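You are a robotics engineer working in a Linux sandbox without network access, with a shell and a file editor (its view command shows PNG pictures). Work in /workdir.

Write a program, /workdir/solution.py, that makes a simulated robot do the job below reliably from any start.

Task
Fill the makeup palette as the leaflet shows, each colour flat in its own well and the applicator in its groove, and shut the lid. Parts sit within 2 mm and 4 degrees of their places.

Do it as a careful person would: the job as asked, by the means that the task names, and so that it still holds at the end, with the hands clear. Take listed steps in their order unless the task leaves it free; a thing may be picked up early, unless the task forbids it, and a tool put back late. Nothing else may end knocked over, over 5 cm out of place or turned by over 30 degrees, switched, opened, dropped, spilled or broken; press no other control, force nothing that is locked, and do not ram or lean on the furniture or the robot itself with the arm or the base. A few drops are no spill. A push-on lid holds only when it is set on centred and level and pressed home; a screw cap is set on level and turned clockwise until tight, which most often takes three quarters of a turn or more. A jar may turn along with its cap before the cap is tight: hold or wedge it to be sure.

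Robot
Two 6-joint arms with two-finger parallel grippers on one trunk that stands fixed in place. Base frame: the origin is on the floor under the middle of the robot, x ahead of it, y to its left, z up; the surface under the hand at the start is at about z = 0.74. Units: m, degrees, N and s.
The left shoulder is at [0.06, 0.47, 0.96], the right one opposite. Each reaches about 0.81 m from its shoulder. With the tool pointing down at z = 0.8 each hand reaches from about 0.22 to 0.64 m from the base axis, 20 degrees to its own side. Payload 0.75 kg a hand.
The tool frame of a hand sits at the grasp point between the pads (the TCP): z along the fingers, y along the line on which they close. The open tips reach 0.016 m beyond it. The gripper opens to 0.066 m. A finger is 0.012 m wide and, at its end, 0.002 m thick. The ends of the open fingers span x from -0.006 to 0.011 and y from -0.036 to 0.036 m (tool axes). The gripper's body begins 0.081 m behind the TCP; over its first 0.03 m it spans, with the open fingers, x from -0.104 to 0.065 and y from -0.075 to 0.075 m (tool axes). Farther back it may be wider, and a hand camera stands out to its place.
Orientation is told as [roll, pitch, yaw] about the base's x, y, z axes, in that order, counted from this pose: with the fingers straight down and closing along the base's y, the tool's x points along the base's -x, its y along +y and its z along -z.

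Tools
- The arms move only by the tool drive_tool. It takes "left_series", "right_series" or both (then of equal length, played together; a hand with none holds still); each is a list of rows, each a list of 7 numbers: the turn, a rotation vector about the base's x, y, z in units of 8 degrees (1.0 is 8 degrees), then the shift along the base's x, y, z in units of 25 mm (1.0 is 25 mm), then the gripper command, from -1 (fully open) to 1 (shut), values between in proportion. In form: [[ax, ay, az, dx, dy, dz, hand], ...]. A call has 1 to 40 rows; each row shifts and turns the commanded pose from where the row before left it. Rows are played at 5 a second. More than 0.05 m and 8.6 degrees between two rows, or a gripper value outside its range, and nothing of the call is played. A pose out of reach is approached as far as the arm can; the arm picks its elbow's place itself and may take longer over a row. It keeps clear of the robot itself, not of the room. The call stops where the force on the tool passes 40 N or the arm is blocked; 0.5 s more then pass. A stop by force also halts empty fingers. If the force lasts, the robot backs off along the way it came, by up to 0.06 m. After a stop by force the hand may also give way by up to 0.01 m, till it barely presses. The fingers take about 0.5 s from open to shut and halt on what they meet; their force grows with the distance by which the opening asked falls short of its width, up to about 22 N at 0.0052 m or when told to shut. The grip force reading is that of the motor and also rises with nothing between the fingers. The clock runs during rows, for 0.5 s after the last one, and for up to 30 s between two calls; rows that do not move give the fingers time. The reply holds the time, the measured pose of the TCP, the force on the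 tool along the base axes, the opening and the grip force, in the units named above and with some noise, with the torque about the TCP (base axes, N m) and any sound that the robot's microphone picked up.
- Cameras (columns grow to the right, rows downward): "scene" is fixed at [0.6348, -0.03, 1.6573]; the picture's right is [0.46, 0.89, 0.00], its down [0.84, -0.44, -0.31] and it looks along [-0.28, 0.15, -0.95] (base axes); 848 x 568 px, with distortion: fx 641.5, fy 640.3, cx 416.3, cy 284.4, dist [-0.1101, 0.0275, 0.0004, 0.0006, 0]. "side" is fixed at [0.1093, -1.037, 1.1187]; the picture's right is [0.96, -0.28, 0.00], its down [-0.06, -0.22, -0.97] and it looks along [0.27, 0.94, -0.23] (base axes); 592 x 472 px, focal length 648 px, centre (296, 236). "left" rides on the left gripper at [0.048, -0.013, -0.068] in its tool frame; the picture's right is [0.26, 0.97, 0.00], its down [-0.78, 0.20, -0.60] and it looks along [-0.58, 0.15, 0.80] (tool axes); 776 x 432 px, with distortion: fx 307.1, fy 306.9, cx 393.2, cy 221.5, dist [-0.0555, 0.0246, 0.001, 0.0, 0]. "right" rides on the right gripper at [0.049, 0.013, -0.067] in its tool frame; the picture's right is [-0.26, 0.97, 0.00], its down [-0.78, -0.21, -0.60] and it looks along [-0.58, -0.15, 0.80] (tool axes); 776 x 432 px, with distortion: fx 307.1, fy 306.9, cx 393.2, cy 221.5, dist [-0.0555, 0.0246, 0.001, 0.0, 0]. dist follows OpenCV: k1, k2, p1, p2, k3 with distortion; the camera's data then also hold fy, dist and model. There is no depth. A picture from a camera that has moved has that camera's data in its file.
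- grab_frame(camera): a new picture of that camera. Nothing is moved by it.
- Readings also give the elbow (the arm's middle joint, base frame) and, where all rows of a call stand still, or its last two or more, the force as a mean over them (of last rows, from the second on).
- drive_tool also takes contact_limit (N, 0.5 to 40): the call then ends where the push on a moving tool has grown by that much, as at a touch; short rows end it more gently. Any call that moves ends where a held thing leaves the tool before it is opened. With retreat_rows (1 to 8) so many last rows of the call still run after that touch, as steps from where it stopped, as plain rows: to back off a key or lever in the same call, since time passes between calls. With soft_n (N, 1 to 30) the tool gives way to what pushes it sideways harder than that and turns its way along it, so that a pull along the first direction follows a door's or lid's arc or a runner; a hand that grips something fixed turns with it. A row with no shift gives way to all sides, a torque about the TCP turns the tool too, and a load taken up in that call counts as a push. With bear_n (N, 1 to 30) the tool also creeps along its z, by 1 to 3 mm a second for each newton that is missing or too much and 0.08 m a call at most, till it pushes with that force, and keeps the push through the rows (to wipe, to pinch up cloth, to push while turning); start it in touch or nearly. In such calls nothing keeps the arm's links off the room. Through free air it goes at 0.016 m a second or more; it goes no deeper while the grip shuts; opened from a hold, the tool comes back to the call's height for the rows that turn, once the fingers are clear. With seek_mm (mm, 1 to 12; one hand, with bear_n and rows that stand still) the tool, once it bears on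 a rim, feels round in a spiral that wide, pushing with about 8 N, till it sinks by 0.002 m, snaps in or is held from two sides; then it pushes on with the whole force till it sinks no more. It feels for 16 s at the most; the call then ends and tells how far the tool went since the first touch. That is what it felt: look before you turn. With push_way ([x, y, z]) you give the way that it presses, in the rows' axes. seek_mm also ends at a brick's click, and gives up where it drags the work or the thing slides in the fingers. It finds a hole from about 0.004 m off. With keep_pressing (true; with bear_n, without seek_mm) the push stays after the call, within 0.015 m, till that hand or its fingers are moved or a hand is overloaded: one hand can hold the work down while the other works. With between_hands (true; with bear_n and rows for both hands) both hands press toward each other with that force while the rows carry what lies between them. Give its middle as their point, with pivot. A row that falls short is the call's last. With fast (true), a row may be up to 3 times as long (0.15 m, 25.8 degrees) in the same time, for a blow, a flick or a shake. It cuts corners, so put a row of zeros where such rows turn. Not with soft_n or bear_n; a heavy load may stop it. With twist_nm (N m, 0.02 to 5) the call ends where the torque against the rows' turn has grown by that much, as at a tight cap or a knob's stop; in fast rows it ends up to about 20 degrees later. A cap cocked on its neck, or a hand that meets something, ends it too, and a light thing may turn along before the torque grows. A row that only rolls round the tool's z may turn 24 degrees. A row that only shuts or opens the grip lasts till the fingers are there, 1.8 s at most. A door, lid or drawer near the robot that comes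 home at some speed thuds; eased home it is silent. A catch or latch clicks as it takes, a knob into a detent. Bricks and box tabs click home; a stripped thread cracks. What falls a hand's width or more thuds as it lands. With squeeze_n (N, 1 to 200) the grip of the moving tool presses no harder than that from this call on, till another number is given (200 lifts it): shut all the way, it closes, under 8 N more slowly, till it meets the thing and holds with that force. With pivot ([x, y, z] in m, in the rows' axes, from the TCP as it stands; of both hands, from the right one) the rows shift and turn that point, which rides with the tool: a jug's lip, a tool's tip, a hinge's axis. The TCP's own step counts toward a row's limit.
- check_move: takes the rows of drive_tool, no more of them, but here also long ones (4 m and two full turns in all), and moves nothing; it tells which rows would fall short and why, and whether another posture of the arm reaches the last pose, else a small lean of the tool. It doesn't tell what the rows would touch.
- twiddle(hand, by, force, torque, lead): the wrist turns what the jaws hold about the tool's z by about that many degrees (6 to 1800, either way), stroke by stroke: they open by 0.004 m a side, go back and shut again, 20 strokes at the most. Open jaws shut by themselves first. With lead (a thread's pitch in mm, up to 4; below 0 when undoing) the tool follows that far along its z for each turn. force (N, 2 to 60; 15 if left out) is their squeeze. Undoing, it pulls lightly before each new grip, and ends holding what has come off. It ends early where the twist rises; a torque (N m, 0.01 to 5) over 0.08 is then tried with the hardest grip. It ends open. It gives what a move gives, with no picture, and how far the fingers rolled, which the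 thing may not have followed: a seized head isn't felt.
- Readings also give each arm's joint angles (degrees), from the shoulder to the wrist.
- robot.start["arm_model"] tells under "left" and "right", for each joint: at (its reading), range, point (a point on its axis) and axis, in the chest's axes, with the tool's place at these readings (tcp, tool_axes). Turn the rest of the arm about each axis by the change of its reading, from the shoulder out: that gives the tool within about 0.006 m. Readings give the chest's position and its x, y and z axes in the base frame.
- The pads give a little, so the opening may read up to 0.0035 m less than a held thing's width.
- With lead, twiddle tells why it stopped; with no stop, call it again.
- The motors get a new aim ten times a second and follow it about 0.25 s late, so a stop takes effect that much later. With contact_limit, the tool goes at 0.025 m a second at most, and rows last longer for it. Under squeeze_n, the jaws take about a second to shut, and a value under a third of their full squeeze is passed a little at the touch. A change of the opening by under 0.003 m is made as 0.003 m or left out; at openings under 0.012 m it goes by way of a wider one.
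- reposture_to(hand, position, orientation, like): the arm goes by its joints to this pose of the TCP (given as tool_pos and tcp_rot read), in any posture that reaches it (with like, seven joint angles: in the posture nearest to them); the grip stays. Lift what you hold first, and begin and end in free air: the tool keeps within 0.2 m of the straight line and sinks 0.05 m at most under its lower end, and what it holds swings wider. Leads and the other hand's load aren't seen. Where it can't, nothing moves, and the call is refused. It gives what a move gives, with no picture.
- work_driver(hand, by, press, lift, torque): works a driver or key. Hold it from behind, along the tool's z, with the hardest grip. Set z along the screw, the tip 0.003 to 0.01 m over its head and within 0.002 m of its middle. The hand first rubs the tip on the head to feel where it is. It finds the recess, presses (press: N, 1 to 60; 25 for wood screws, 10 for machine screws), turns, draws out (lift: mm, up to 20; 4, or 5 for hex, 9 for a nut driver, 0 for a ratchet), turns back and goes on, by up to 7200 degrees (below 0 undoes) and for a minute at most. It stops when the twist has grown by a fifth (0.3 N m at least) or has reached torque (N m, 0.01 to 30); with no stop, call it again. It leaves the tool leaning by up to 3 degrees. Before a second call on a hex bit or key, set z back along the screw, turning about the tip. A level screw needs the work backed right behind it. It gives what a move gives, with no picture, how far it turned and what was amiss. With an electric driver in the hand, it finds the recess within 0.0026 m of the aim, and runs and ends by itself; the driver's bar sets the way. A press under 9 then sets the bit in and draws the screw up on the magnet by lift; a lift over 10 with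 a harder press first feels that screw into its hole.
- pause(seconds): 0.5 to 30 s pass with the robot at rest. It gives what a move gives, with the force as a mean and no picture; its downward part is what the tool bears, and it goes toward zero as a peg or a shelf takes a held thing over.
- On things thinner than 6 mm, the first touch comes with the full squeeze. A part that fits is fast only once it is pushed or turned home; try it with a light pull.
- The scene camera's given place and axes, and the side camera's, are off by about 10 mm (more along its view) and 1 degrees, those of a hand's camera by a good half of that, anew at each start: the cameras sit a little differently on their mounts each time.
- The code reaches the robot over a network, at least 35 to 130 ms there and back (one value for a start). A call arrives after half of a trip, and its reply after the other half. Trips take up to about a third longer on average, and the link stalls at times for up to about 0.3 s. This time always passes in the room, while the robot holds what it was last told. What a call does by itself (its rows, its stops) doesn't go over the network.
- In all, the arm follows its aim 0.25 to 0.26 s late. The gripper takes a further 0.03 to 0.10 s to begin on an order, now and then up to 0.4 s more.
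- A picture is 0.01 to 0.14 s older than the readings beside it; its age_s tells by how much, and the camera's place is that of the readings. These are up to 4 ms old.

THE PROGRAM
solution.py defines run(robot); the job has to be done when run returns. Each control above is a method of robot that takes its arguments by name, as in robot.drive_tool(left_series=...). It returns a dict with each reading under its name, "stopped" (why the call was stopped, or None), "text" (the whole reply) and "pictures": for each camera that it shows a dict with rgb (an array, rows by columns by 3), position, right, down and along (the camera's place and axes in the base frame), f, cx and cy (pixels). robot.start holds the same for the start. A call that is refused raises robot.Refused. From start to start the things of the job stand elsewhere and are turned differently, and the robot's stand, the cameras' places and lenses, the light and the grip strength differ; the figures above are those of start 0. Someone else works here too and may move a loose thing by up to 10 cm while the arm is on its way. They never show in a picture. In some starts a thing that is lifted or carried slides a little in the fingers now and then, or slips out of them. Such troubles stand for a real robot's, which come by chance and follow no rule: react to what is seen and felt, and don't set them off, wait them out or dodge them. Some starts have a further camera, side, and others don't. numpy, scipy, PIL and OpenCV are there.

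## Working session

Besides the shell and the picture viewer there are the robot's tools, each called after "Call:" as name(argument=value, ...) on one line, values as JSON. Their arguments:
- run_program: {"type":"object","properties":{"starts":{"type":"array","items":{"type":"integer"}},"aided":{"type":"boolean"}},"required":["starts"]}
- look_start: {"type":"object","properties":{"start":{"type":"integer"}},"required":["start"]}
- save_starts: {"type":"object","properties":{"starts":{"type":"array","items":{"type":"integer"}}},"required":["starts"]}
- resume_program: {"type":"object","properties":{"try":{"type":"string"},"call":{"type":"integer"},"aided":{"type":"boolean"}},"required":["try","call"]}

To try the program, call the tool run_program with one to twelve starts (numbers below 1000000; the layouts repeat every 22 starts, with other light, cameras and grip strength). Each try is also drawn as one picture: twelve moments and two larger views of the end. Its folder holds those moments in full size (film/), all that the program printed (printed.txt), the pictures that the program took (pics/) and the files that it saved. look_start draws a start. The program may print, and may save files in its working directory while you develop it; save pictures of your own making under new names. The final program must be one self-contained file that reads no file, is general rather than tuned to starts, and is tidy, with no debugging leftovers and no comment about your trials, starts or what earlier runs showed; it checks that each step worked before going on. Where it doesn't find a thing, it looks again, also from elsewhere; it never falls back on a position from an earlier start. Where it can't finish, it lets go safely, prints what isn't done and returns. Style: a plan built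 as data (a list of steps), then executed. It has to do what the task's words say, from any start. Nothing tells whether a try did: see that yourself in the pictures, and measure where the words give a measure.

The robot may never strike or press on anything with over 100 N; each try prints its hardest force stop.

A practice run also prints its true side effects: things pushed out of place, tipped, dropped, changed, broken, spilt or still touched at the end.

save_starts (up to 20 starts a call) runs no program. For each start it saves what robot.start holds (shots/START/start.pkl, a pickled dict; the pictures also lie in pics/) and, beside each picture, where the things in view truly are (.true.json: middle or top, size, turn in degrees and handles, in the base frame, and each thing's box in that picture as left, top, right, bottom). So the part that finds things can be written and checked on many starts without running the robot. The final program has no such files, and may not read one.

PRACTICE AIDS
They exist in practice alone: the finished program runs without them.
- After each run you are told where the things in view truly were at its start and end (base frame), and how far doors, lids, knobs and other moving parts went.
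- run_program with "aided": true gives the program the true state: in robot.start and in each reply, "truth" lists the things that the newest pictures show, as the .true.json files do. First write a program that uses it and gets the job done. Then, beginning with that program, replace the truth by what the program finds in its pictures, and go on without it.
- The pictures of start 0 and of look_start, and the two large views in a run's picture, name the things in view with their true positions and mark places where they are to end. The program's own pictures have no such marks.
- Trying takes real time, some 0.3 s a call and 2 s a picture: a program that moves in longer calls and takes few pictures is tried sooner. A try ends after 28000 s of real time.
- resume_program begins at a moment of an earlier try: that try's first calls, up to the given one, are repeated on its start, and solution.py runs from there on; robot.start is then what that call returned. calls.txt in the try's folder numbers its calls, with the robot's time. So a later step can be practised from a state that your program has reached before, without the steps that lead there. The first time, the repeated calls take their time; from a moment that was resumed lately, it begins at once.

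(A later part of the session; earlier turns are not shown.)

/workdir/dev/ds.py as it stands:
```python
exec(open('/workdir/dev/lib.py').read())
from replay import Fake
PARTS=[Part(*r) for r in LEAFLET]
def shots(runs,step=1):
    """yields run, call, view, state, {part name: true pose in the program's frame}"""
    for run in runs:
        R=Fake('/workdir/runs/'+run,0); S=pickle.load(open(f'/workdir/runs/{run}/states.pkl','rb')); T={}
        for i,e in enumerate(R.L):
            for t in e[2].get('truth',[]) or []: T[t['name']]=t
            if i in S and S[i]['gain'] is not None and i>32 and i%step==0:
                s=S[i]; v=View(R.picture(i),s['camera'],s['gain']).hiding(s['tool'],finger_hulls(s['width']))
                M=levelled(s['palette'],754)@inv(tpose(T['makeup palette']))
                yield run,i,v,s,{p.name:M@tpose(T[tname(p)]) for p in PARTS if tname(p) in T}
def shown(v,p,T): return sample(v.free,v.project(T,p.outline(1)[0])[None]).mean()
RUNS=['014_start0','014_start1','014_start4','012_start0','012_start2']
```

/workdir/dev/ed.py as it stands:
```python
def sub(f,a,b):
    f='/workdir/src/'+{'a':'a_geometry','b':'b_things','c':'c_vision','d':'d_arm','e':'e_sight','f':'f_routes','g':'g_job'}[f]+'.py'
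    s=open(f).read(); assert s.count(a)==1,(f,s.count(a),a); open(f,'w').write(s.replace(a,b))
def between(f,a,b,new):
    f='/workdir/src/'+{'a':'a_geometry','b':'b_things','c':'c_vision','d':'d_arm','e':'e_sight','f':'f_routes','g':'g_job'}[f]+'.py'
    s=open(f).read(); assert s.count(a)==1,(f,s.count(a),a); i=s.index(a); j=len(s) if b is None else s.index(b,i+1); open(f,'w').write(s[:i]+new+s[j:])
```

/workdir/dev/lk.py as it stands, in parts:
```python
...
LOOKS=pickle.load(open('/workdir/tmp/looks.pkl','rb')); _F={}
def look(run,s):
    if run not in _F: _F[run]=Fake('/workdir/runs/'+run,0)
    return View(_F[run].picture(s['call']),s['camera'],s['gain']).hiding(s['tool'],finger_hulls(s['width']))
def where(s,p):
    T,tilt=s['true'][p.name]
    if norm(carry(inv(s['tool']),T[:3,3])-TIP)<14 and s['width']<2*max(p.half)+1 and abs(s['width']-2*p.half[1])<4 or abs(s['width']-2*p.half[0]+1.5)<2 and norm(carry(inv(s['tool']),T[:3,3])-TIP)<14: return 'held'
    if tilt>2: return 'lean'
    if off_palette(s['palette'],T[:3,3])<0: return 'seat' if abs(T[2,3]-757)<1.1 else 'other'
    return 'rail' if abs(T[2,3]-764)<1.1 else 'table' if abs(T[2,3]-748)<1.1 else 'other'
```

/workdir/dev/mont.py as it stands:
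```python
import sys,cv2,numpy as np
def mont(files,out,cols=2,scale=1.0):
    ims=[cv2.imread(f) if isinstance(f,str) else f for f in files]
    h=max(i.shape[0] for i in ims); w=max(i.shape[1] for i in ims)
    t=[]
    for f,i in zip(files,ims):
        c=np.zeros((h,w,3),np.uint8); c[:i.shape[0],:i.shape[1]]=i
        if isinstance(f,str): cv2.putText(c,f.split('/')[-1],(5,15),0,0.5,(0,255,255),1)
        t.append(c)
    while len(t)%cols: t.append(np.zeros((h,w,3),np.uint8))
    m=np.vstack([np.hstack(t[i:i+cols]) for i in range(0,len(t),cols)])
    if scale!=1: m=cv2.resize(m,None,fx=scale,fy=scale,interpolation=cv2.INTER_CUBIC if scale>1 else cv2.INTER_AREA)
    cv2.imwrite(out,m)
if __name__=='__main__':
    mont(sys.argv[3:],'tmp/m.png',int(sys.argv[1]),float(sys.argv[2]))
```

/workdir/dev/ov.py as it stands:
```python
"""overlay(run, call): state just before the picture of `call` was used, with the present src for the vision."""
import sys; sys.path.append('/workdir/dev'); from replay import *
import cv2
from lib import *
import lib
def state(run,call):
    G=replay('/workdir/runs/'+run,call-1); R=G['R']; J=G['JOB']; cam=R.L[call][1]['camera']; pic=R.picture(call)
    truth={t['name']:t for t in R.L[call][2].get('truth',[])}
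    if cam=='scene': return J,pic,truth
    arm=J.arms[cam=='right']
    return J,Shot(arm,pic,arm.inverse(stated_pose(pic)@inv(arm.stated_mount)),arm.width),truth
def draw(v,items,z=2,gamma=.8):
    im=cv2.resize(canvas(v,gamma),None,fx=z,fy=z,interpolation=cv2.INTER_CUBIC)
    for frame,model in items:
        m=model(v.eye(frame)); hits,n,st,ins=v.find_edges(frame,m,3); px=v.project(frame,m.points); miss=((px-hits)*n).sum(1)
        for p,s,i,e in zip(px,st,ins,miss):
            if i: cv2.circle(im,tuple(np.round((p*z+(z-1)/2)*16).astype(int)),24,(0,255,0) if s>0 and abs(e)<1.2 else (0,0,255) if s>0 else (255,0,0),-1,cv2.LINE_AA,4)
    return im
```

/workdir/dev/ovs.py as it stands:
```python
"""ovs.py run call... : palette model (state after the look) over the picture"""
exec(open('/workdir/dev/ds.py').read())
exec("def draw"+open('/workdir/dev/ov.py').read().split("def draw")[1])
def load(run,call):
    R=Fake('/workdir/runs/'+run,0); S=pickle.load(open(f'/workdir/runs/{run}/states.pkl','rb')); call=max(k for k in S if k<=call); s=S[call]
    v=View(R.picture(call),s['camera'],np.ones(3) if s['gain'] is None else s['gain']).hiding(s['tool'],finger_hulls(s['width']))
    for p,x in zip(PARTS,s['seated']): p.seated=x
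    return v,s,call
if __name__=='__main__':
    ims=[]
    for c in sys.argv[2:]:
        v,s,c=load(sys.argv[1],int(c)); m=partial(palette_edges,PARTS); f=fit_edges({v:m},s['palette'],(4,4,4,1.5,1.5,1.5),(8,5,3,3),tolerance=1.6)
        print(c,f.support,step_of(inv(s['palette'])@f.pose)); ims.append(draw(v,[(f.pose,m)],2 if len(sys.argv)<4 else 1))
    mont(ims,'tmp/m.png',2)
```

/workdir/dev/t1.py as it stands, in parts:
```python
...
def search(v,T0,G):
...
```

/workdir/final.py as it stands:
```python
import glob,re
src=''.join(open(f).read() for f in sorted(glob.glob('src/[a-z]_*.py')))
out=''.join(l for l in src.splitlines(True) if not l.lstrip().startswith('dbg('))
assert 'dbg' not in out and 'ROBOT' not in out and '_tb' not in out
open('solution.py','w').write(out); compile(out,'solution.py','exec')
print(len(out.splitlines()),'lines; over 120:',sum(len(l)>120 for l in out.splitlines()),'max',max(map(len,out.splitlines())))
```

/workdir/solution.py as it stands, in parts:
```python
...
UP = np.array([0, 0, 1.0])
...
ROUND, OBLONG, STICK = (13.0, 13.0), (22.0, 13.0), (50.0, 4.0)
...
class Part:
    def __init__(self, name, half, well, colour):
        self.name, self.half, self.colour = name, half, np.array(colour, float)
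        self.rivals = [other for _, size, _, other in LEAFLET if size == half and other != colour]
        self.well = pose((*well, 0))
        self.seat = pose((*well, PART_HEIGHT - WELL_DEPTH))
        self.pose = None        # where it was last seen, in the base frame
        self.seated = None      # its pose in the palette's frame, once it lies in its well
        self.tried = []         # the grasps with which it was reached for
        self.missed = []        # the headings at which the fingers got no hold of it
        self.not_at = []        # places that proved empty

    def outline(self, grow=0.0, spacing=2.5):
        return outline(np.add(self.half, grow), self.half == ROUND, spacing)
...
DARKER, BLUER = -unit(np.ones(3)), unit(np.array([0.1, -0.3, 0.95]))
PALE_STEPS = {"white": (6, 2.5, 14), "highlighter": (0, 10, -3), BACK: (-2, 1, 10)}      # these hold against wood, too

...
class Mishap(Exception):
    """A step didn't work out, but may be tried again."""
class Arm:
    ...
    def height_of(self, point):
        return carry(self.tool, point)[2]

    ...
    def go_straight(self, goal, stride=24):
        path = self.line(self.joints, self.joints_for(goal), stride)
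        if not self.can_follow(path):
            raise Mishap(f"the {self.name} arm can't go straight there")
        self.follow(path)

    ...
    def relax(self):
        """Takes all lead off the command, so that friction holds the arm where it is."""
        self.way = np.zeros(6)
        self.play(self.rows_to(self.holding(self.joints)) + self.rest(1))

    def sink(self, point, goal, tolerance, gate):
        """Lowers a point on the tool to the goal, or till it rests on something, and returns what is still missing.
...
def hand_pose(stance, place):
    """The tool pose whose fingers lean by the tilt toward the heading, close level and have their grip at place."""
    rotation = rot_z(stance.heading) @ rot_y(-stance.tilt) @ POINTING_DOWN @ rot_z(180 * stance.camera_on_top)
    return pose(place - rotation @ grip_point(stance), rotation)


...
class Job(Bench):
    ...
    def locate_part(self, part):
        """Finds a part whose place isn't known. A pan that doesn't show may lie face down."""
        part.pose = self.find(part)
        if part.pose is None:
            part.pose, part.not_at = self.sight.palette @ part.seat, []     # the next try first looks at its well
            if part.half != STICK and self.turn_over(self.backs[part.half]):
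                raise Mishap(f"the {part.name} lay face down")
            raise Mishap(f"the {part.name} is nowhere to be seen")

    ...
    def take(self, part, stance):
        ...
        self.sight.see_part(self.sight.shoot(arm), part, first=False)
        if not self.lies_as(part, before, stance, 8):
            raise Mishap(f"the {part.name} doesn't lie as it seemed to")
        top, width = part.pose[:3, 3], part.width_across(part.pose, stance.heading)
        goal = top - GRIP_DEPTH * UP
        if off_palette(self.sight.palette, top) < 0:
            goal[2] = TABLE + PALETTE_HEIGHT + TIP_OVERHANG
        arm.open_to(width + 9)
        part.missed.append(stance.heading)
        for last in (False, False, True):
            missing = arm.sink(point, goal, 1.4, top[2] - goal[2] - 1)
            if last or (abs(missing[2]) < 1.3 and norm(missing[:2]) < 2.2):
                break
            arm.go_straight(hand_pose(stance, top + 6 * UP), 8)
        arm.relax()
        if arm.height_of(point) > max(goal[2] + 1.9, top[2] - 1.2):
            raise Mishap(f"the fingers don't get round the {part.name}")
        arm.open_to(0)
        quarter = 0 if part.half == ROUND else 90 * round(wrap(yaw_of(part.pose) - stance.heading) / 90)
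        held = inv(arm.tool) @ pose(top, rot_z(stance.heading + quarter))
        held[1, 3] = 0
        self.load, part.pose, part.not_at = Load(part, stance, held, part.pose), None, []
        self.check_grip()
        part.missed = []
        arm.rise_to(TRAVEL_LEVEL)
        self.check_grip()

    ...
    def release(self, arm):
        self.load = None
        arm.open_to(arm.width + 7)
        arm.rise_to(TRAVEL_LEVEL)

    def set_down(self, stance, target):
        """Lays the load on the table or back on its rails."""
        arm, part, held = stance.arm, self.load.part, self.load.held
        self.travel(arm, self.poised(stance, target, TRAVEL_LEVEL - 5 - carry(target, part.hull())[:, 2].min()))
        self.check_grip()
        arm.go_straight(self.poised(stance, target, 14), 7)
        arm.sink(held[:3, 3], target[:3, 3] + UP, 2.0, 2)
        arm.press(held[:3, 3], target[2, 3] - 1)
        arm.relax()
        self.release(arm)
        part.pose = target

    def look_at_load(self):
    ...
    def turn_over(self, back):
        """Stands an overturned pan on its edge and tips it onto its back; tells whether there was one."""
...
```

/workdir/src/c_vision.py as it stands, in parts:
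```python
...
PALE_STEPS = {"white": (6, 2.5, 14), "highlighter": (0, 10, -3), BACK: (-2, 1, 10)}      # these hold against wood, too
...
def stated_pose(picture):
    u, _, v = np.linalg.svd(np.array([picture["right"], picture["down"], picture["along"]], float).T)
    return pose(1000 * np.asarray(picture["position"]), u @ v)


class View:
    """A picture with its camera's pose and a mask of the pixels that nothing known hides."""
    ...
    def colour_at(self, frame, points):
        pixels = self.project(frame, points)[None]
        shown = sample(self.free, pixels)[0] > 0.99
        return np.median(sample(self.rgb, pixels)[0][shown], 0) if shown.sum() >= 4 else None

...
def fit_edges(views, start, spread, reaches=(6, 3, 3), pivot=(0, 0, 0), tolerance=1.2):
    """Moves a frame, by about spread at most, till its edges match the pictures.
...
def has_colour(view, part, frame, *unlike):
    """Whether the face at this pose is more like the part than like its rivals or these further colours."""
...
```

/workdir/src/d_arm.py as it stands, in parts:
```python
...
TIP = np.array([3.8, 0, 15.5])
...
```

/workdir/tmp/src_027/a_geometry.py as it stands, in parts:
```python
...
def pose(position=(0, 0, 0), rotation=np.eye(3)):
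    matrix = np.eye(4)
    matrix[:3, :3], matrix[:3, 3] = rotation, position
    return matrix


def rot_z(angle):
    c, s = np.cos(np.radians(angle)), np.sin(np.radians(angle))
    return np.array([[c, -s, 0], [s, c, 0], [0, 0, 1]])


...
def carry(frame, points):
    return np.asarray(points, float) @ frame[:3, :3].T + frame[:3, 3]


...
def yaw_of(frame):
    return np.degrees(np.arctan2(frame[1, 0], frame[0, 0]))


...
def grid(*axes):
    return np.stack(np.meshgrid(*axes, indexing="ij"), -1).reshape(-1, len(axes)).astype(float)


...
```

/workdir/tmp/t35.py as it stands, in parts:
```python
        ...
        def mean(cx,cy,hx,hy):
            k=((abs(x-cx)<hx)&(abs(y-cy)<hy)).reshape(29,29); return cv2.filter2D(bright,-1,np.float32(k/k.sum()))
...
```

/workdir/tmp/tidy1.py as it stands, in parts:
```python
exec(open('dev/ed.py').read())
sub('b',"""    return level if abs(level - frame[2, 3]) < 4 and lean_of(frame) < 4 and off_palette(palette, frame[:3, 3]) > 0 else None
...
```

View /workdir/tmp/m.png

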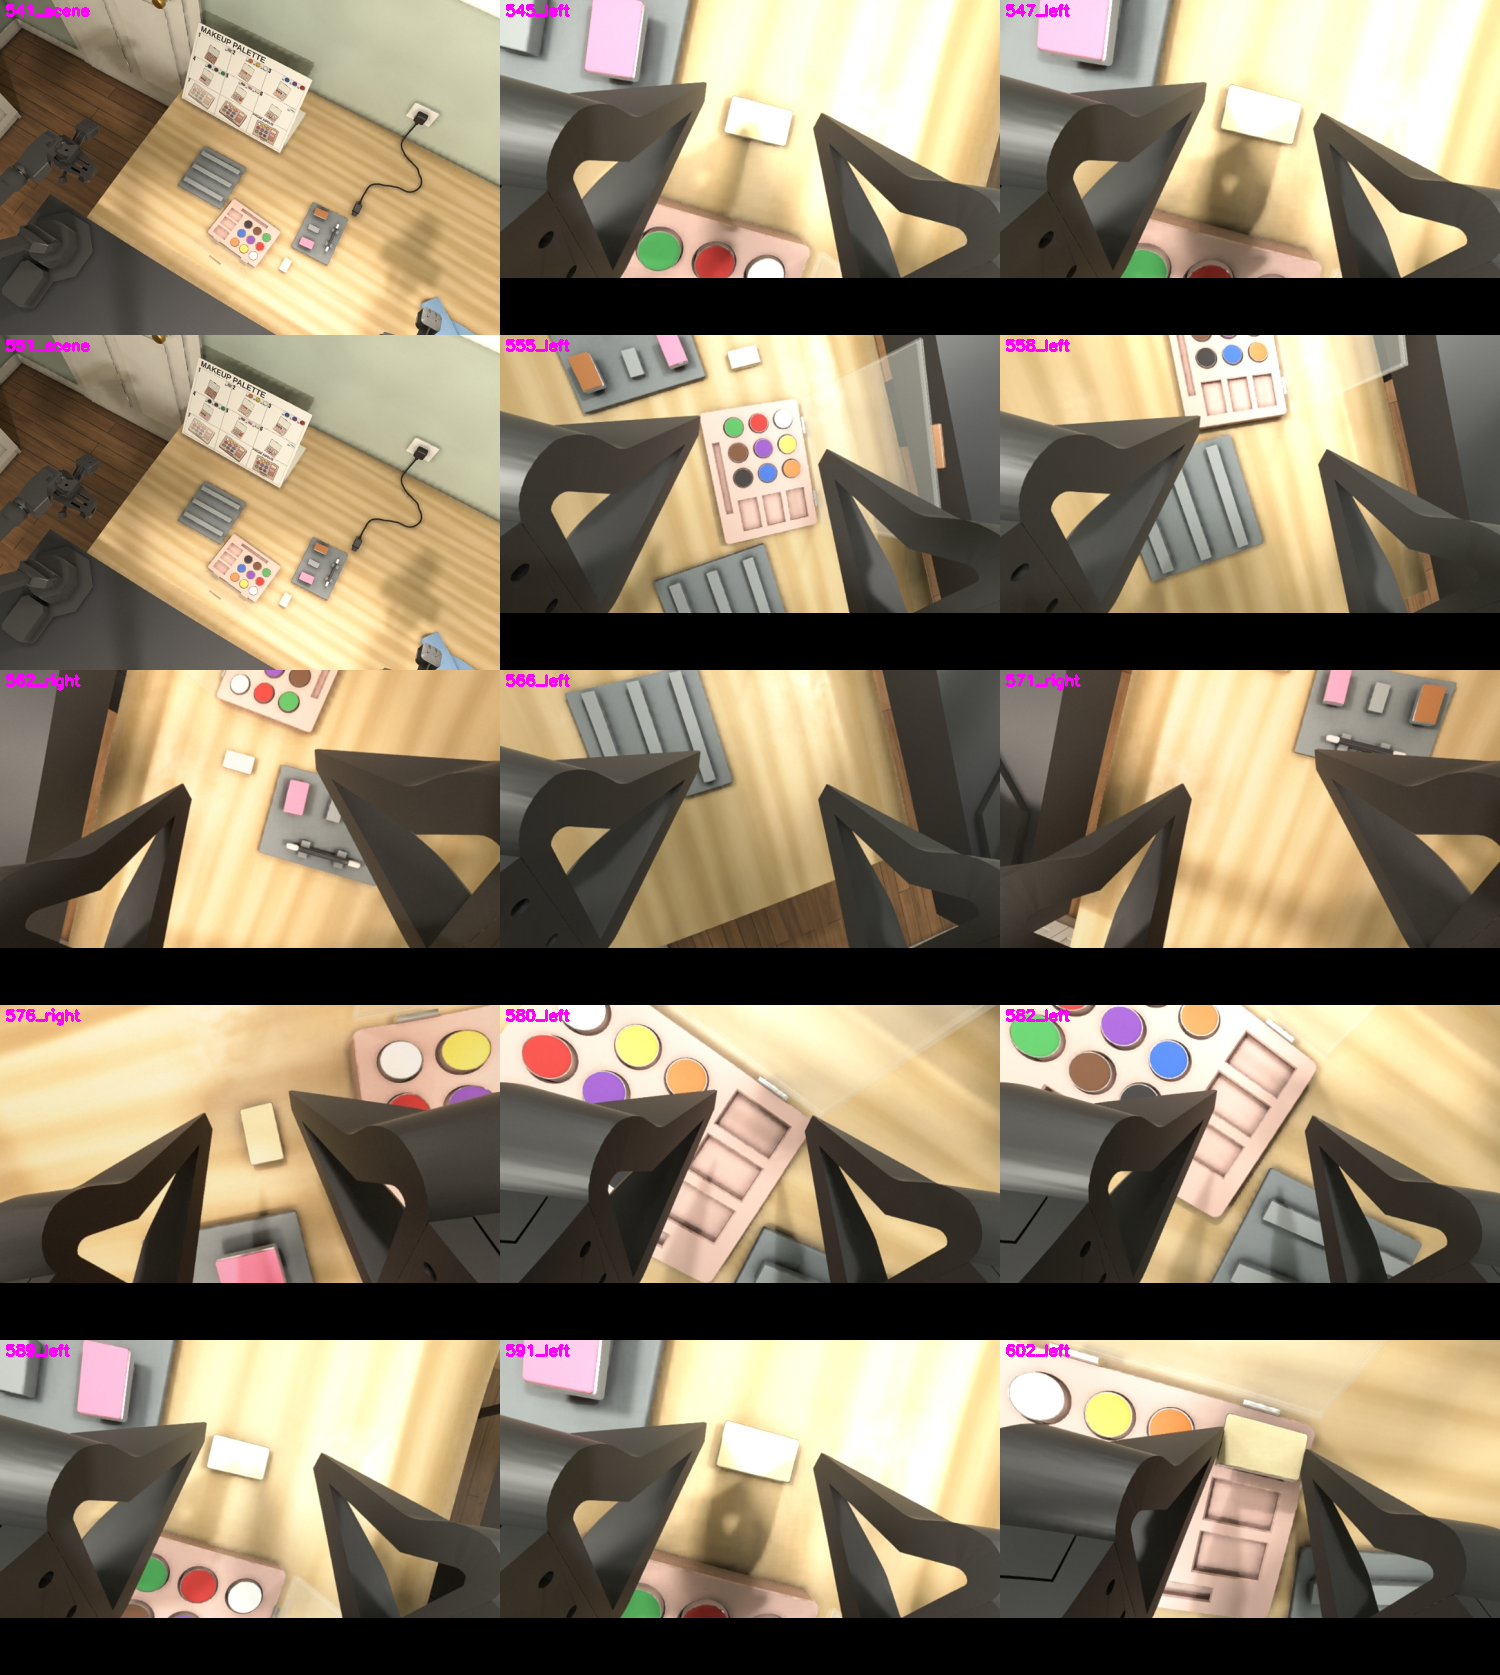

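```bash
cd /workdir; cat dev/cache.py dev/lk.py dev/replay.py | cut -c1-260; cat runs/028_start103/pics/547_left.json | head -c 700; ls tmp/*.pkl | head; nproc
```

```text
"""builds tmp/looks.pkl: for each run, list of (call, state with median gain, truth poses in the program's frame)"""
exec(open('/workdir/dev/ovs.py').read().split("if __name__")[0])
out={}
for run in sys.argv[1:]:
    R=Fake('/workdir/runs/'+run,0); S=pickle.load(open(f'/workdir/runs/{run}/states.pkl','rb')); T={}; cols={'left':[],'right':[]}; L=[]
    for i,e in enumerate(R.L):
        for t in e[2].get('truth',[]) or []: T[t['name']]=t
        if i in S and S[i]['gain'] is not None and i>32:
            s=dict(S[i]); v=View(R.picture(i),s['camera']).hiding(s['tool'],finger_hulls(s['width']))
            c=v.colour_at(s['palette'],grid(np.arange(-86,30,36),(-46,-10,26,62),[0]))
            if c is not None: cols[s['arm']].append((c[0] if c[0]<245 else max(c[0],1.24*c[1]),c[1],c[2]))
            M=levelled(s['palette'],754)@inv(tpose(T['makeup palette']))
            s['true']={p.name:(M@tpose(T[tname(p)]),T[tname(p)].get('tilt',0)) for p in PARTS if tname(p) in T}; s['call']=i; L.append(s)
    for s in L: s['gain']=PALETTE_COLOUR/np.median(cols[s['arm']],0)
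    out[run]=L
old=pickle.load(open('tmp/looks.pkl','rb')) if os.path.exists('tmp/looks.pkl') else {}
pickle.dump({**old,**out},open('tmp/looks.pkl','wb'))
exec(open('/workdir/dev/ovs.py').read().split("if __name__")[0])
np.set_printoptions(legacy='1.25',precision=2,suppress=True)
LOOKS=pickle.load(open('/workdir/tmp/looks.pkl','rb')); _F={}
def look(run,s):
    if run not in _F: _F[run]=Fake('/workdir/runs/'+run,0)
    return View(_F[run].picture(s['call']),s['camera'],s['gain']).hiding(s['tool'],finger_hulls(s['width']))
def where(s,p):
    T,tilt=s['true'][p.name]
    if norm(carry(inv(s['tool']),T[:3,3])-TIP)<14 and s['width']<2*max(p.half)+1 and abs(s['width']-2*p.half[1])<4 or abs(s['width']-2*p.half[0]+1.5)<2 and norm(carry(inv(s['tool']),T[:3,3])-TIP)<14: return 'held'
    if tilt>2: return 'lean'
    if off_palette(s['palette'],T[:3,3])<0: return 'seat' if abs(T[2,3]-757)<1.1 else 'other'
    return 'rail' if abs(T[2,3]-764)<1.1 else 'table' if abs(T[2,3]-748)<1.1 else 'other'
"""replay(run, upto): re-runs a try's own solution.py against its logged replies; returns its globals (JOB) when call `upto` has been answered."""
import pickle,glob,os,re,numpy as np
from PIL import Image
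class Stop(BaseException): pass
class Fake:
    class Refused(Exception): pass
    def __init__(s,run,upto):
        s.L=pickle.load(open(run+'/log.pkl','rb')); s.i=0; s.upto=upto; s.run=run
        s.files=[f for f in sorted(glob.glob(run+'/pics/*.png'),key=lambda f:int(os.path.basename(f).split('_')[0])) if not os.path.basename(f).startswith('000_')]
        s.grabs=[i for i,e in enumerate(s.L) if e[0]=='grab_frame']
        s.start=s.L[0][2]
        for c,p in s.start['pictures'].items(): p['rgb']=np.array(Image.open(f'{run}/pics/000_{c}.png').convert('RGB'))
    def picture(s,i):
        p=dict(list(s.L[i][2]['pictures'].values())[0]); p['rgb']=np.array(Image.open(s.files[s.grabs.index(i)]).convert('RGB')); return p
    def __getattr__(s,n):
        def g(**k):
            if s.i>=s.upto or s.i+1>=len(s.L): raise Stop
            s.i+=1; m,_,d=s.L[s.i]; assert m==n,(s.i,m,n)
            d=dict(d); d.setdefault('text','')
            if n=='grab_frame': d['pictures']={k['camera']:s.picture(s.i)}
            return d
        return g
def replay(run,upto=10**9,verbose=0):
    src=open(run+'/solution.py').read(); src=src[:src.index('import pickle as _pickle')]
    G={'__name__':'sol'}; exec(compile(src,'sol','exec'),G)
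    G['dbg']=lambda *a,level=1: print(f'[{R.i}]',*a) if level<=verbose else None
    import traceback,types; G['_tb']=traceback; G['ROBOT']=types.SimpleNamespace(truth={}); G['print']=lambda *a:None
    init=G['Job'].__init__
    def keep(self,r): init(self,r); G['JOB']=self
    G['Job'].__init__=keep
    R=Fake(run,upto); G['R']=R
    try: G['run'](R)
    except Stop: pass
    except Exception as e: print('raised',repr(e))
    return G
{"position": [0.3876, -0.1356, 0.8587], "right": [-0.9769, -0.1898, 0.0986], "down": [-0.1894, 0.9818, 0.0135], "along": [-0.0994, -0.0055, -0.995], "f": 307.1, "cx": 393.2, "cy": 221.5, "fy": 306.9, "dist": [-0.0555, 0.0246, 0.001, 0.0, 0], "model": "radial", "age_s": 0.133}tmp/a1.pkl
tmp/a3.pkl
tmp/a5.pkl
tmp/arr_022_start10.pkl
tmp/arr_022_start13.pkl
tmp/arr_022_start17.pkl
tmp/arr_022_start20.pkl
tmp/arr_022_start3.pkl
tmp/arr_022_start6.pkl
tmp/av.pkl
2
```

```bash
cd /workdir; head -20 dev/ovs.py | cut -c1-220; python3 - <<'E'
import pickle; L=pickle.load(open('tmp/looks.pkl','rb')); print(len(L),sorted({k[:3] for k in L}),sum(map(len,L.values())))
E
cat > dev/hl1.py <<'E'
exec(open('/workdir/dev/ovs.py').read().split("if __name__")[0])
import json; from PIL import Image
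np.set_printoptions(legacy='1.25',precision=2,suppress=True)
hl=[p for p in PARTS if p.name=='highlighter'][0]
for n,px in (('545_left',(402,187)),('547_left',(405,177)),('589_left',(370,182)),('591_left',(400,175)),('576_right',(407,200))):
    p=json.load(open(f'runs/028_start103/pics/{n}.json')); p['rgb']=np.array(Image.open(f'runs/028_start103/pics/{n}.png').convert('RGB'))
    v=View(p,stated_pose(p),np.ones(3)*(0.85 if 'left' in n else 1))
    ray=v.pose[:3,:3]@np.r_[(np.array(px)-v.centre)/v.focal,1]; c=v.pose[:3,3]+ray*(748-v.pose[2,3])/ray[2]
    print(n,p['rgb'][px[1],px[0]],p['rgb'][px[1]-60,px[0]],p['rgb'][px[1],px[0]+80],c)
    for step in ((0,10,-3),(6,2.5,14),(0,10,0),(0,10,3)):
        PALE_STEPS['highlighter']=step
        fits=[fit_edges({v:partial(part_edges,hl)},pose(c,rot_z(y)),(15,15,12,.3,.3,8),(10,6,3,3),tolerance=1.0) for y in range(-30,31,10)]
        b=max(fits,key=lambda f:f.count); print('   ',step,round(b.support,2),b.count,b.pose[:3,3],round(yaw_of(b.pose),1),has_colour(v,hl,b.pose))
E
python3 dev/hl1.py
```

```text
"""ovs.py run call... : palette model (state after the look) over the picture"""
exec(open('/workdir/dev/ds.py').read())
exec("def draw"+open('/workdir/dev/ov.py').read().split("def draw")[1])
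def load(run,call):
    R=Fake('/workdir/runs/'+run,0); S=pickle.load(open(f'/workdir/runs/{run}/states.pkl','rb')); call=max(k for k in S if k<=call); s=S[call]
    v=View(R.picture(call),s['camera'],np.ones(3) if s['gain'] is None else s['gain']).hiding(s['tool'],finger_hulls(s['width']))
    for p,x in zip(PARTS,s['seated']): p.seated=x
    return v,s,call
if __name__=='__main__':
    ims=[]
    for c in sys.argv[2:]:
        v,s,c=load(sys.argv[1],int(c)); m=partial(palette_edges,PARTS); f=fit_edges({v:m},s['palette'],(4,4,4,1.5,1.5,1.5),(8,5,3,3),tolerance=1.6)
        print(c,f.support,step_of(inv(s['palette'])@f.pose)); ims.append(draw(v,[(f.pose,m)],2 if len(sys.argv)<4 else 1))
    mont(ims,'tmp/m.png',2)
30 ['016', '022', '024', '025'] 3277
545_left [255 255 255] [255 255 209] [254 254 217] [ 376.2  -153.84  748.  ]
    (0, 10, -3) 0.77 51 [ 376.16 -153.42  748.44] -1.9 True
    (6, 2.5, 14) 1.0 66 [ 376.16 -153.47  748.32] -2.1 True
    (0, 10, 0) 1.0 66 [ 376.18 -153.46  748.38] -2.0 True
    (0, 10, 3) 1.0 66 [ 376.17 -153.47  748.29] -2.1 True
547_left [253 253 254] [255 255 204] [255 255 210] [ 375.4  -152.89  748.  ]
    (0, 10, -3) 0.68 45 [ 374.69 -152.58  746.63] -1.8 True
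    (6, 2.5, 14) 0.91 60 [ 374.89 -152.61  747.61] -2.1 True
    (0, 10, 0) 0.91 60 [ 374.86 -152.59  747.63] -2.0 True
    (0, 10, 3) 0.91 60 [ 374.89 -152.6   747.67] -2.1 True
589_left [254 254 254] [255 243 185] [255 248 194] [ 376.31 -154.79  748.  ]
    (0, 10, -3) 1.0 66 [ 376.28 -154.71  748.47] -2.1 True
    (6, 2.5, 14) 1.0 66 [ 376.29 -154.73  748.37] -2.1 True
    (0, 10, 0) 1.0 66 [ 376.29 -154.71  748.41] -2.2 True
    (0, 10, 3) 1.0 66 [ 376.29 -154.72  748.37] -2.2 True
591_left [255 255 255] [255 253 192] [254 253 203] [ 374.96 -152.12  748.  ]
    (0, 10, -3) 0.76 50 [ 374.73 -152.61  747.49] -2.2 True
    (6, 2.5, 14) 0.89 59 [ 374.87 -152.61  747.99] -2.4 True
    (0, 10, 0) 0.89 59 [ 374.79 -152.62  747.88] -2.4 True
    (0, 10, 3) 0.89 59 [ 374.84 -152.62  747.95] -2.4 True
576_right [247 227 173] [216 179 130] [51 43 31] [ 374.2  -138.74  748.  ]
    (0, 10, -3) 1.0 66 [ 372.91 -141.2   736.59] -1.0 True
    (6, 2.5, 14) 1.0 66 [ 372.94 -141.21  736.52] -1.0 True
    (0, 10, 0) 1.0 66 [ 372.92 -141.21  736.54] -1.0 True
    (0, 10, 3) 1.0 66 [ 372.92 -141.21  736.52] -1.0 True
```

```bash
cd /workdir; cat > dev/hl2.py <<'E'
exec(open('/workdir/dev/lk.py').read())
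hl=[p for p in PARTS if p.name=='highlighter'][0]
STEPS=((0,10,-3),(0,10,-1.5),(0,10,0),(6,2.5,14))
res=defaultdict(list)
for run,L in LOOKS.items():
    for s in L:
        if 'highlighter' not in s['true']: continue
        T=s['true']['highlighter'][0]; w=where(s,hl)
        if norm(carry(inv(s['tool']),T[:3,3])-TIP)>70: continue
        v=look(run,s); c=v.colour_at(T,grid(np.linspace(-12,12,7),np.linspace(-7,7,7),[0]))
        if c is None: continue
        raw=c/v.gain; row=[]
        for st in STEPS:
            PALE_STEPS['highlighter']=st
            f=fit_edges({v:partial(part_edges,hl)},T,(5,5,5,.3,.3,3),(10,6,3,3),tolerance=1.0); row+=[f.support,(f.pose-T)[2,3]]
        res[w,'washed' if raw[2]>235 else 'half' if raw[1]>248 else 'plain'].append(row)
for k,r in sorted(res.items()):
    r=np.array(r); print(k,len(r),'mean',r[:,::2].mean(0),'p10',np.percentile(r[:,::2],10,axis=0),'min',r[:,::2].min(0),'dz',np.median(r[:,1::2],0))
E
time python3 dev/hl2.py
```

```text
('held', 'plain') 62 mean [0.96 0.95 0.95 0.94] p10 [0.89 0.89 0.89 0.86] min [0.61 0.5  0.59 0.52] dz [0.32 0.38 0.48 0.58]
('lean', 'plain') 13 mean [0.71 0.71 0.71 0.71] p10 [0.67 0.62 0.62 0.63] min [0.5  0.53 0.52 0.55] dz [-8.58 -8.57 -8.59 -8.58]
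('rail', 'half') 2 mean [1. 1. 1. 1.] p10 [1. 1. 1. 1.] min [1. 1. 1. 1.] dz [0.36 0.32 0.31 0.31]
('rail', 'plain') 56 mean [1.   1.   0.99 0.99] p10 [0.99 1.   0.98 0.98] min [0.92 0.87 0.89 0.86] dz [0.41 0.37 0.33 0.32]
('seat', 'half') 6 mean [0.98 0.98 0.98 0.97] p10 [0.94 0.94 0.94 0.91] min [0.88 0.88 0.88 0.82] dz [0.94 0.93 0.87 0.9 ]
('seat', 'plain') 181 mean [0.98 0.98 0.97 0.96] p10 [0.92 0.91 0.91 0.89] min [0.4  0.4  0.4  0.46] dz [0.08 0.16 0.17 0.18]
('table', 'half') 1 mean [0.98 0.98 0.98 0.98] p10 [0.98 0.98 0.98 0.98] min [0.98 0.98 0.98 0.98] dz [0.21 0.15 0.15 0.03]
('table', 'plain') 16 mean [0.99 0.98 0.98 0.98] p10 [0.95 0.94 0.92 0.92] min [0.91 0.91 0.88 0.86] dz [-0.61 -0.6  -0.62 -0.59]
real	0m23.643s
user	0m22.270s
sys	0m0.946s
```

```bash
cd /workdir; ls runs/028_start101/pics | grep png | tail -26 | tr '\n' ' '; python3 - <<'E'
import sys,glob; sys.path.append('dev'); import cv2
from mont import mont
ims=[]
for n in sorted(glob.glob('runs/028_start101/pics/*.png'))[-15:-3]:
    im=cv2.imread(n); f=500/im.shape[1]; im=cv2.resize(im,None,fx=f,fy=f,interpolation=cv2.INTER_AREA); cv2.putText(im,n.split('/')[-1],(5,15),0,.5,(255,0,255),2); ims.append(im)
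mont(ims,'tmp/m.png',3)
E
grep -h -A0 "again\|get round" runs/02[45]_*/debug.txt | cut -c1-120 | head -30
```

```text
744_right.png 779_right.png 781_right.png 798_right.png 800_right.png 817_right.png 819_right.png 822_right.png 824_right.png 838_right.png 840_right.png 853_right.png 855_right.png 860_right.png 862_right.png 876_scene.png 879_right.png 881_right.png 898_scene.png 901_right.png 903_right.png 918_right.png 920_right.png 933_right.png 935_right.png 939_scene.png [381] again [-0.26 -0.09  1.88]
--
[675] again [7.97 2.03 3.51]
--
[683] again [3.62 1.42 4.53]
--
[77] again [2.41 3.51 2.67]
--
[84] again [1.01 2.91 1.39]
--
[372] again [2.56 2.21 2.78]
--
[92] again [0.72 0.59 1.76]
--
[249] again [ 0.05 -0.69  1.56]
--
[613] again [2.81 1.   1.4 ]
--
[625] again [2.37 0.5  2.98]
--
[333] again [ 0.85 -0.5   1.56]
--
[207] again [-0.59  0.15 -3.59]
--
[220] again [-0.58  0.44 -3.51]
--
[232] MISHAP Mishap("the fingers don't get round the red")
--
[769] MISHAP Mishap("the fingers don't get round the applicator")
--
```

View /workdir/tmp/m.png

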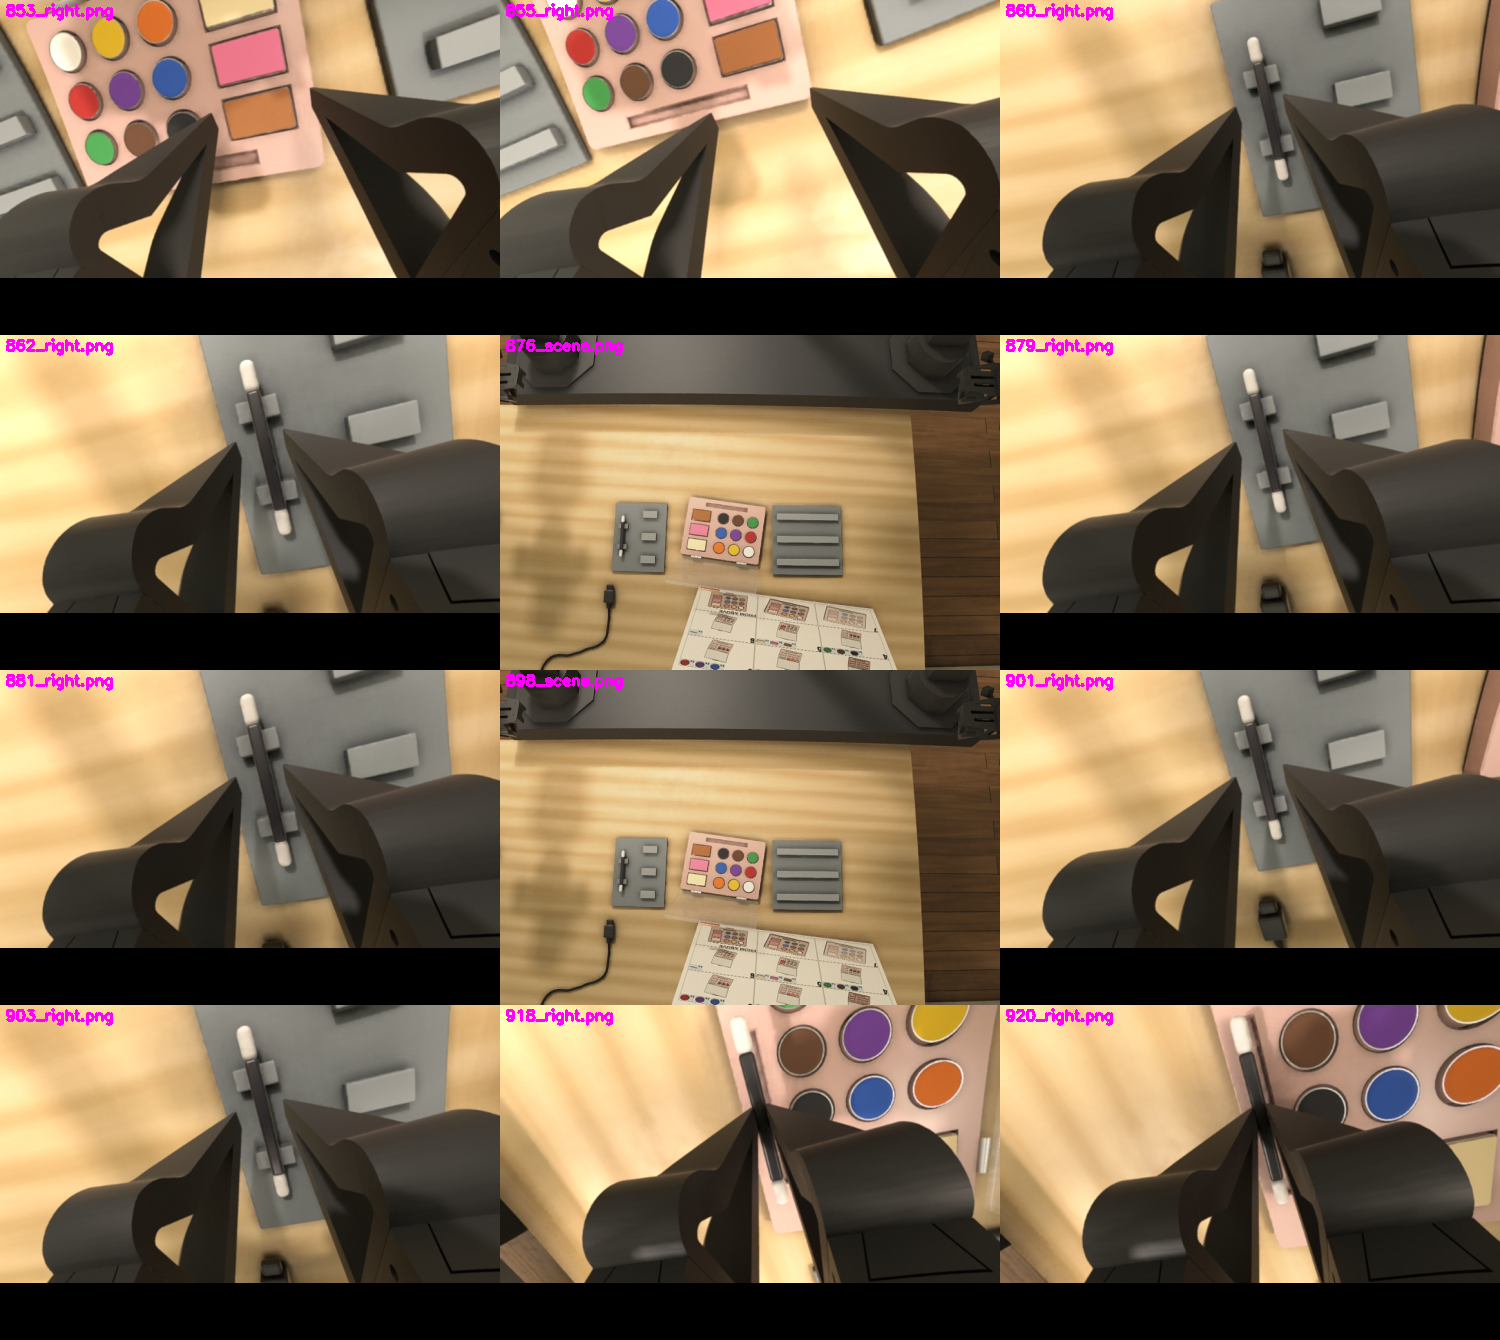

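```bash
cd /workdir; f=$(grep -l "get round the applicator" runs/02[45]_*/debug.txt); echo $f; grep -B14 -A22 "get round the applicator" $f | grep -v TEXT | cut -c1-190; python3 - <<'E'
import glob,re,numpy as np
for kind in ('applicator','other'):
    D=[]
    for f in glob.glob('runs/02[45]_*/debug.txt'):
        cur=None
        for l in open(f):
            m=re.search(r'\] grasp (\w+)',l)
            if m: cur=m.group(1)
            m=re.search(r'grip \[(.*?)\] now \[(.*?)\]',l)
            if m and (cur=='applicator')==(kind=='applicator'): D.append([float(m.group(1).split()[2]),float(m.group(2).split()[2])])
    D=np.array(D); print(kind,len(D),np.percentile(D,[2,10,50,90,98],axis=0).T.round(2))
E
```

```text
runs/024_start35/debug.txt
[755] grasp applicator right [  1.  26. 180.] [ 1. 26. 84.] 1.8 [432.19 -33.22 757.08]
  [755] route -2.44 0.0 0.0 0.0 0.0
  [756] arrived right [ 1.26 -0.3   0.9 ] offset [ 0.11 -0.16  0.13 -0.17 -0.04  0.29]
  [758] part applicator 0.97 found [ 0.07  2.67 -0.25] lean 0.0 residual [-0.06 -0.01 -0.28 -0.2  -0.21  0.02] z 764.0
  [759] arrived right [-1.58  0.33 -2.31] offset [ 0.09 -0.08  0.18  0.01  0.04  0.1 ]
  [760] part applicator 1.0 found [ 0.08 -0.11 -0.11] lean 0.1 residual [-0.11 -0.03 -0.17 -0.52 -0.4   0.05] z 764.0
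  [761] sink [ 2.36 -0.89 -8.49] [ 0.23  0.83  0.13  0.02  0.   -0.14]
  [762] sink [-0.2  -1.3  -8.22] [-0.27  0.88 -0.27  0.06 -0.16 -0.08]
  [763] sink [-1.15 -1.42 -7.85] [-0.35  1.19 -0.41  0.09  0.15  0.03]
  [764] sink [ 1.29 -0.39 -4.51] [-0.41  0.99  0.29  0.06 -0.06  0.03]
  [765] sink [ 0.8   0.71 -4.21] [-0.37  1.12 -0.63  0.15 -0.12  0.04]
  [766] sink [-1.12 -0.01 -3.29] [ 0.08  0.78  0.06  0.09 -0.4  -0.01]
  [767] sink [-0.82 -0.01 -2.59] [ 0.17  0.86  0.74  0.09 -0.24  0.  ]
  [768] sink [1.36 0.62 0.12] [ 0.15  0.85  0.31  0.12 -0.1  -0.03]
[769] MISHAP Mishap("the fingers don't get round the applicator")
  [770] arrived right [0.2  0.11 1.27] offset [ 0.05 -0.1  -0.1  -0.04  0.23 -0.06]
  [770] route -2.21 0.0 0.0 0.0 0.0
  [771] arrived right [-0.36 -1.1   0.02] offset [ 0.05 -0.18  0.17 -0.06 -0.06 -0.08]
  [772] palette fit 0.98 703
[772] scene palette 0.98 [ 0.99  1.18 -0.71 -0.27 -0.22  0.09]
[772] grasp applicator right [  1.  26. 180.] [ 1. 26. 84.] 8.0 [432.19 -33.22 757.08]
  [772] route -2.28 0.0 0.0 0.0 0.0
  [773] arrived right [0.17 0.05 1.7 ] offset [ 0.13 -0.16  0.16  0.04 -0.1   0.2 ]
  [775] part applicator 1.0 found [ 0.18  0.08 -0.4 ] lean 0.1 residual [-0.1  -0.02 -0.41 -0.32 -0.34  0.04] z 764.0
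  [776] arrived right [-2.54  0.67 -2.97] offset [ 0.11 -0.05  0.17  0.09 -0.17  0.21]
  [777] part applicator 0.96 found [-0.17 -0.1  -0.38] lean 0.1 residual [-0.18 -0.04 -0.4  -0.68 -0.3   0.04] z 764.0
  [778] sink [ 3.54 -0.59 -7.55] [ 0.23  0.61  0.35  0.06 -0.37 -0.04]
  [779] sink [-1.16 -2.06 -8.83] [-0.3   0.98 -0.28  0.1  -0.04 -0.03]
  [780] sink [-0.7  -0.51 -6.17] [-0.24  1.02  0.33  0.04  0.19  0.01]
  [781] sink [-0.8  -0.42 -5.66] [-0.22  1.12  0.33  0.01  0.24 -0.05]
  [782] sink [ 0.76  0.21 -2.24] [-0.23  1.01  0.06  0.07  0.45 -0.08]
  [783] sink [-0.82 -0.07 -2.56] [-0.21  0.65  0.24  0.08 -0.25 -0.06]
  [784] sink [1.44 0.56 0.87] [-0.25  0.68  0.34  0.14  0.16 -0.07]
[786] grip [1.44 0.56 0.87] now [0.92 0.43 0.7 ] width 6.3
  [787] arrived right [1.18 0.3  1.19] offset [ 0.04 -0.04 -0.28  0.02  0.1   0.04]
  [787] route -0.94 0.0 0.0 0.0 0.0
  [788] arrived right [0.18 0.06 0.68] offset [ 0.02 -0.13  0.07  0.07 -0.11 -0.01]
applicator 34 [[-0.47 -0.4   0.06  0.87  1.33]
 [-1.31 -0.77  0.04  0.77  1.37]]
other 351 [[-0.49 -0.41 -0.09  0.7   1.06]
 [-1.3  -0.9  -0.23  0.67  1.45]]
```

```bash
cd /workdir; cp -r src tmp/src_028; cat > tmp/ed2.py <<'E'
exec(open('dev/ed.py').read())
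sub('c','"highlighter": (0, 10, -3)','"highlighter": (0, 10, 0)')
sub('b',"""        self.not_at = []        # places that proved empty
""","""        self.not_at = []        # places that proved empty
        self.may_have_fallen = False
""")
sub('g','''"""Finds a part whose place isn't known. A pan that doesn't show may lie face down."""''','''"""Finds a part whose place isn't known. A pan that has fallen and doesn't show may lie face down."""''')
sub('g',"if part.half != STICK and self.turn_over(","if part.may_have_fallen and part.half != STICK and self.turn_over(")
sub('g',"""        part.missed.append(stance.heading)
        for last in (False, False, True):
            missing = arm.sink(point, goal, 1.4, top[2] - goal[2] - 1)
            if last or (abs(missing[2]) < 1.3 and norm(missing[:2]) < 2.2):
                break
            dbg('again', missing)
            arm.go_straight(hand_pose(stance, top + 6 * UP), 8)
        arm.relax()
        if arm.height_of(point) > max(goal[2] + 1.9, top[2] - 1.2):
            raise Mishap(f"the fingers don't get round the {part.name}")
""","""        part.missed, part.may_have_fallen = part.missed + [stance.heading], True
        for last in (False, False, True):
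            missing = arm.sink(point, goal, 1.4, top[2] - goal[2] - 1)
            arm.relax()
            arrived = abs(missing[2]) < 1.3 and norm(missing[:2]) < 2.2
            if (arrived or last) and arm.height_of(point) < max(goal[2] + 1.9, top[2] - 1.2):
                break
            dbg('again', missing, goal - carry(arm.tool, point))
            arm.go_straight(hand_pose(stance, top + 6 * UP), 8)
        else:
            raise Mishap(f"the fingers don't get round the {part.name}")
""")
sub('g',"""        self.release(arm)
        part.pose = target
""","""        self.release(arm)
        part.pose, part.may_have_fallen = target, False
""")
E
python3 tmp/ed2.py && python3 final.py && python3 dev/unused.py; cp solution.py tmp/final_029.py; md5sum solution.py; diff tmp/final_028.py solution.py
```

```text
1790 lines; over 120: 0 max 120
def run
local finger_edges _eye
30c139a8030e91d52f54d879252099a7  solution.py
135a136
>         self.may_have_fallen = False
206c207
< PALE_STEPS = {"white": (6, 2.5, 14), "highlighter": (0, 10, -3), BACK: (-2, 1, 10)}      # these hold against wood, too
---
> PALE_STEPS = {"white": (6, 2.5, 14), "highlighter": (0, 10, 0), BACK: (-2, 1, 10)}      # these hold against wood, too
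1423c1424
<         """Finds a part whose place isn't known. A pan that doesn't show may lie face down."""
---
>         """Finds a part whose place isn't known. A pan that has fallen and doesn't show may lie face down."""
1427c1428
<             if part.half != STICK and self.turn_over(self.backs[part.half]):
---
>             if part.may_have_fallen and part.half != STICK and self.turn_over(self.backs[part.half]):
1504c1505
<         part.missed.append(stance.heading)
---
>         part.missed, part.may_have_fallen = part.missed + [stance.heading], True
1507c1508,1510
<             if last or (abs(missing[2]) < 1.3 and norm(missing[:2]) < 2.2):
---
>             arm.relax()
>             arrived = abs(missing[2]) < 1.3 and norm(missing[:2]) < 2.2
>             if (arrived or last) and arm.height_of(point) < max(goal[2] + 1.9, top[2] - 1.2):
1510,1511c1513
<         arm.relax()
<         if arm.height_of(point) > max(goal[2] + 1.9, top[2] - 1.2):
---
>         else:
1548c1550
<         part.pose = target
---
>         part.pose, part.may_have_fallen = target, False
```

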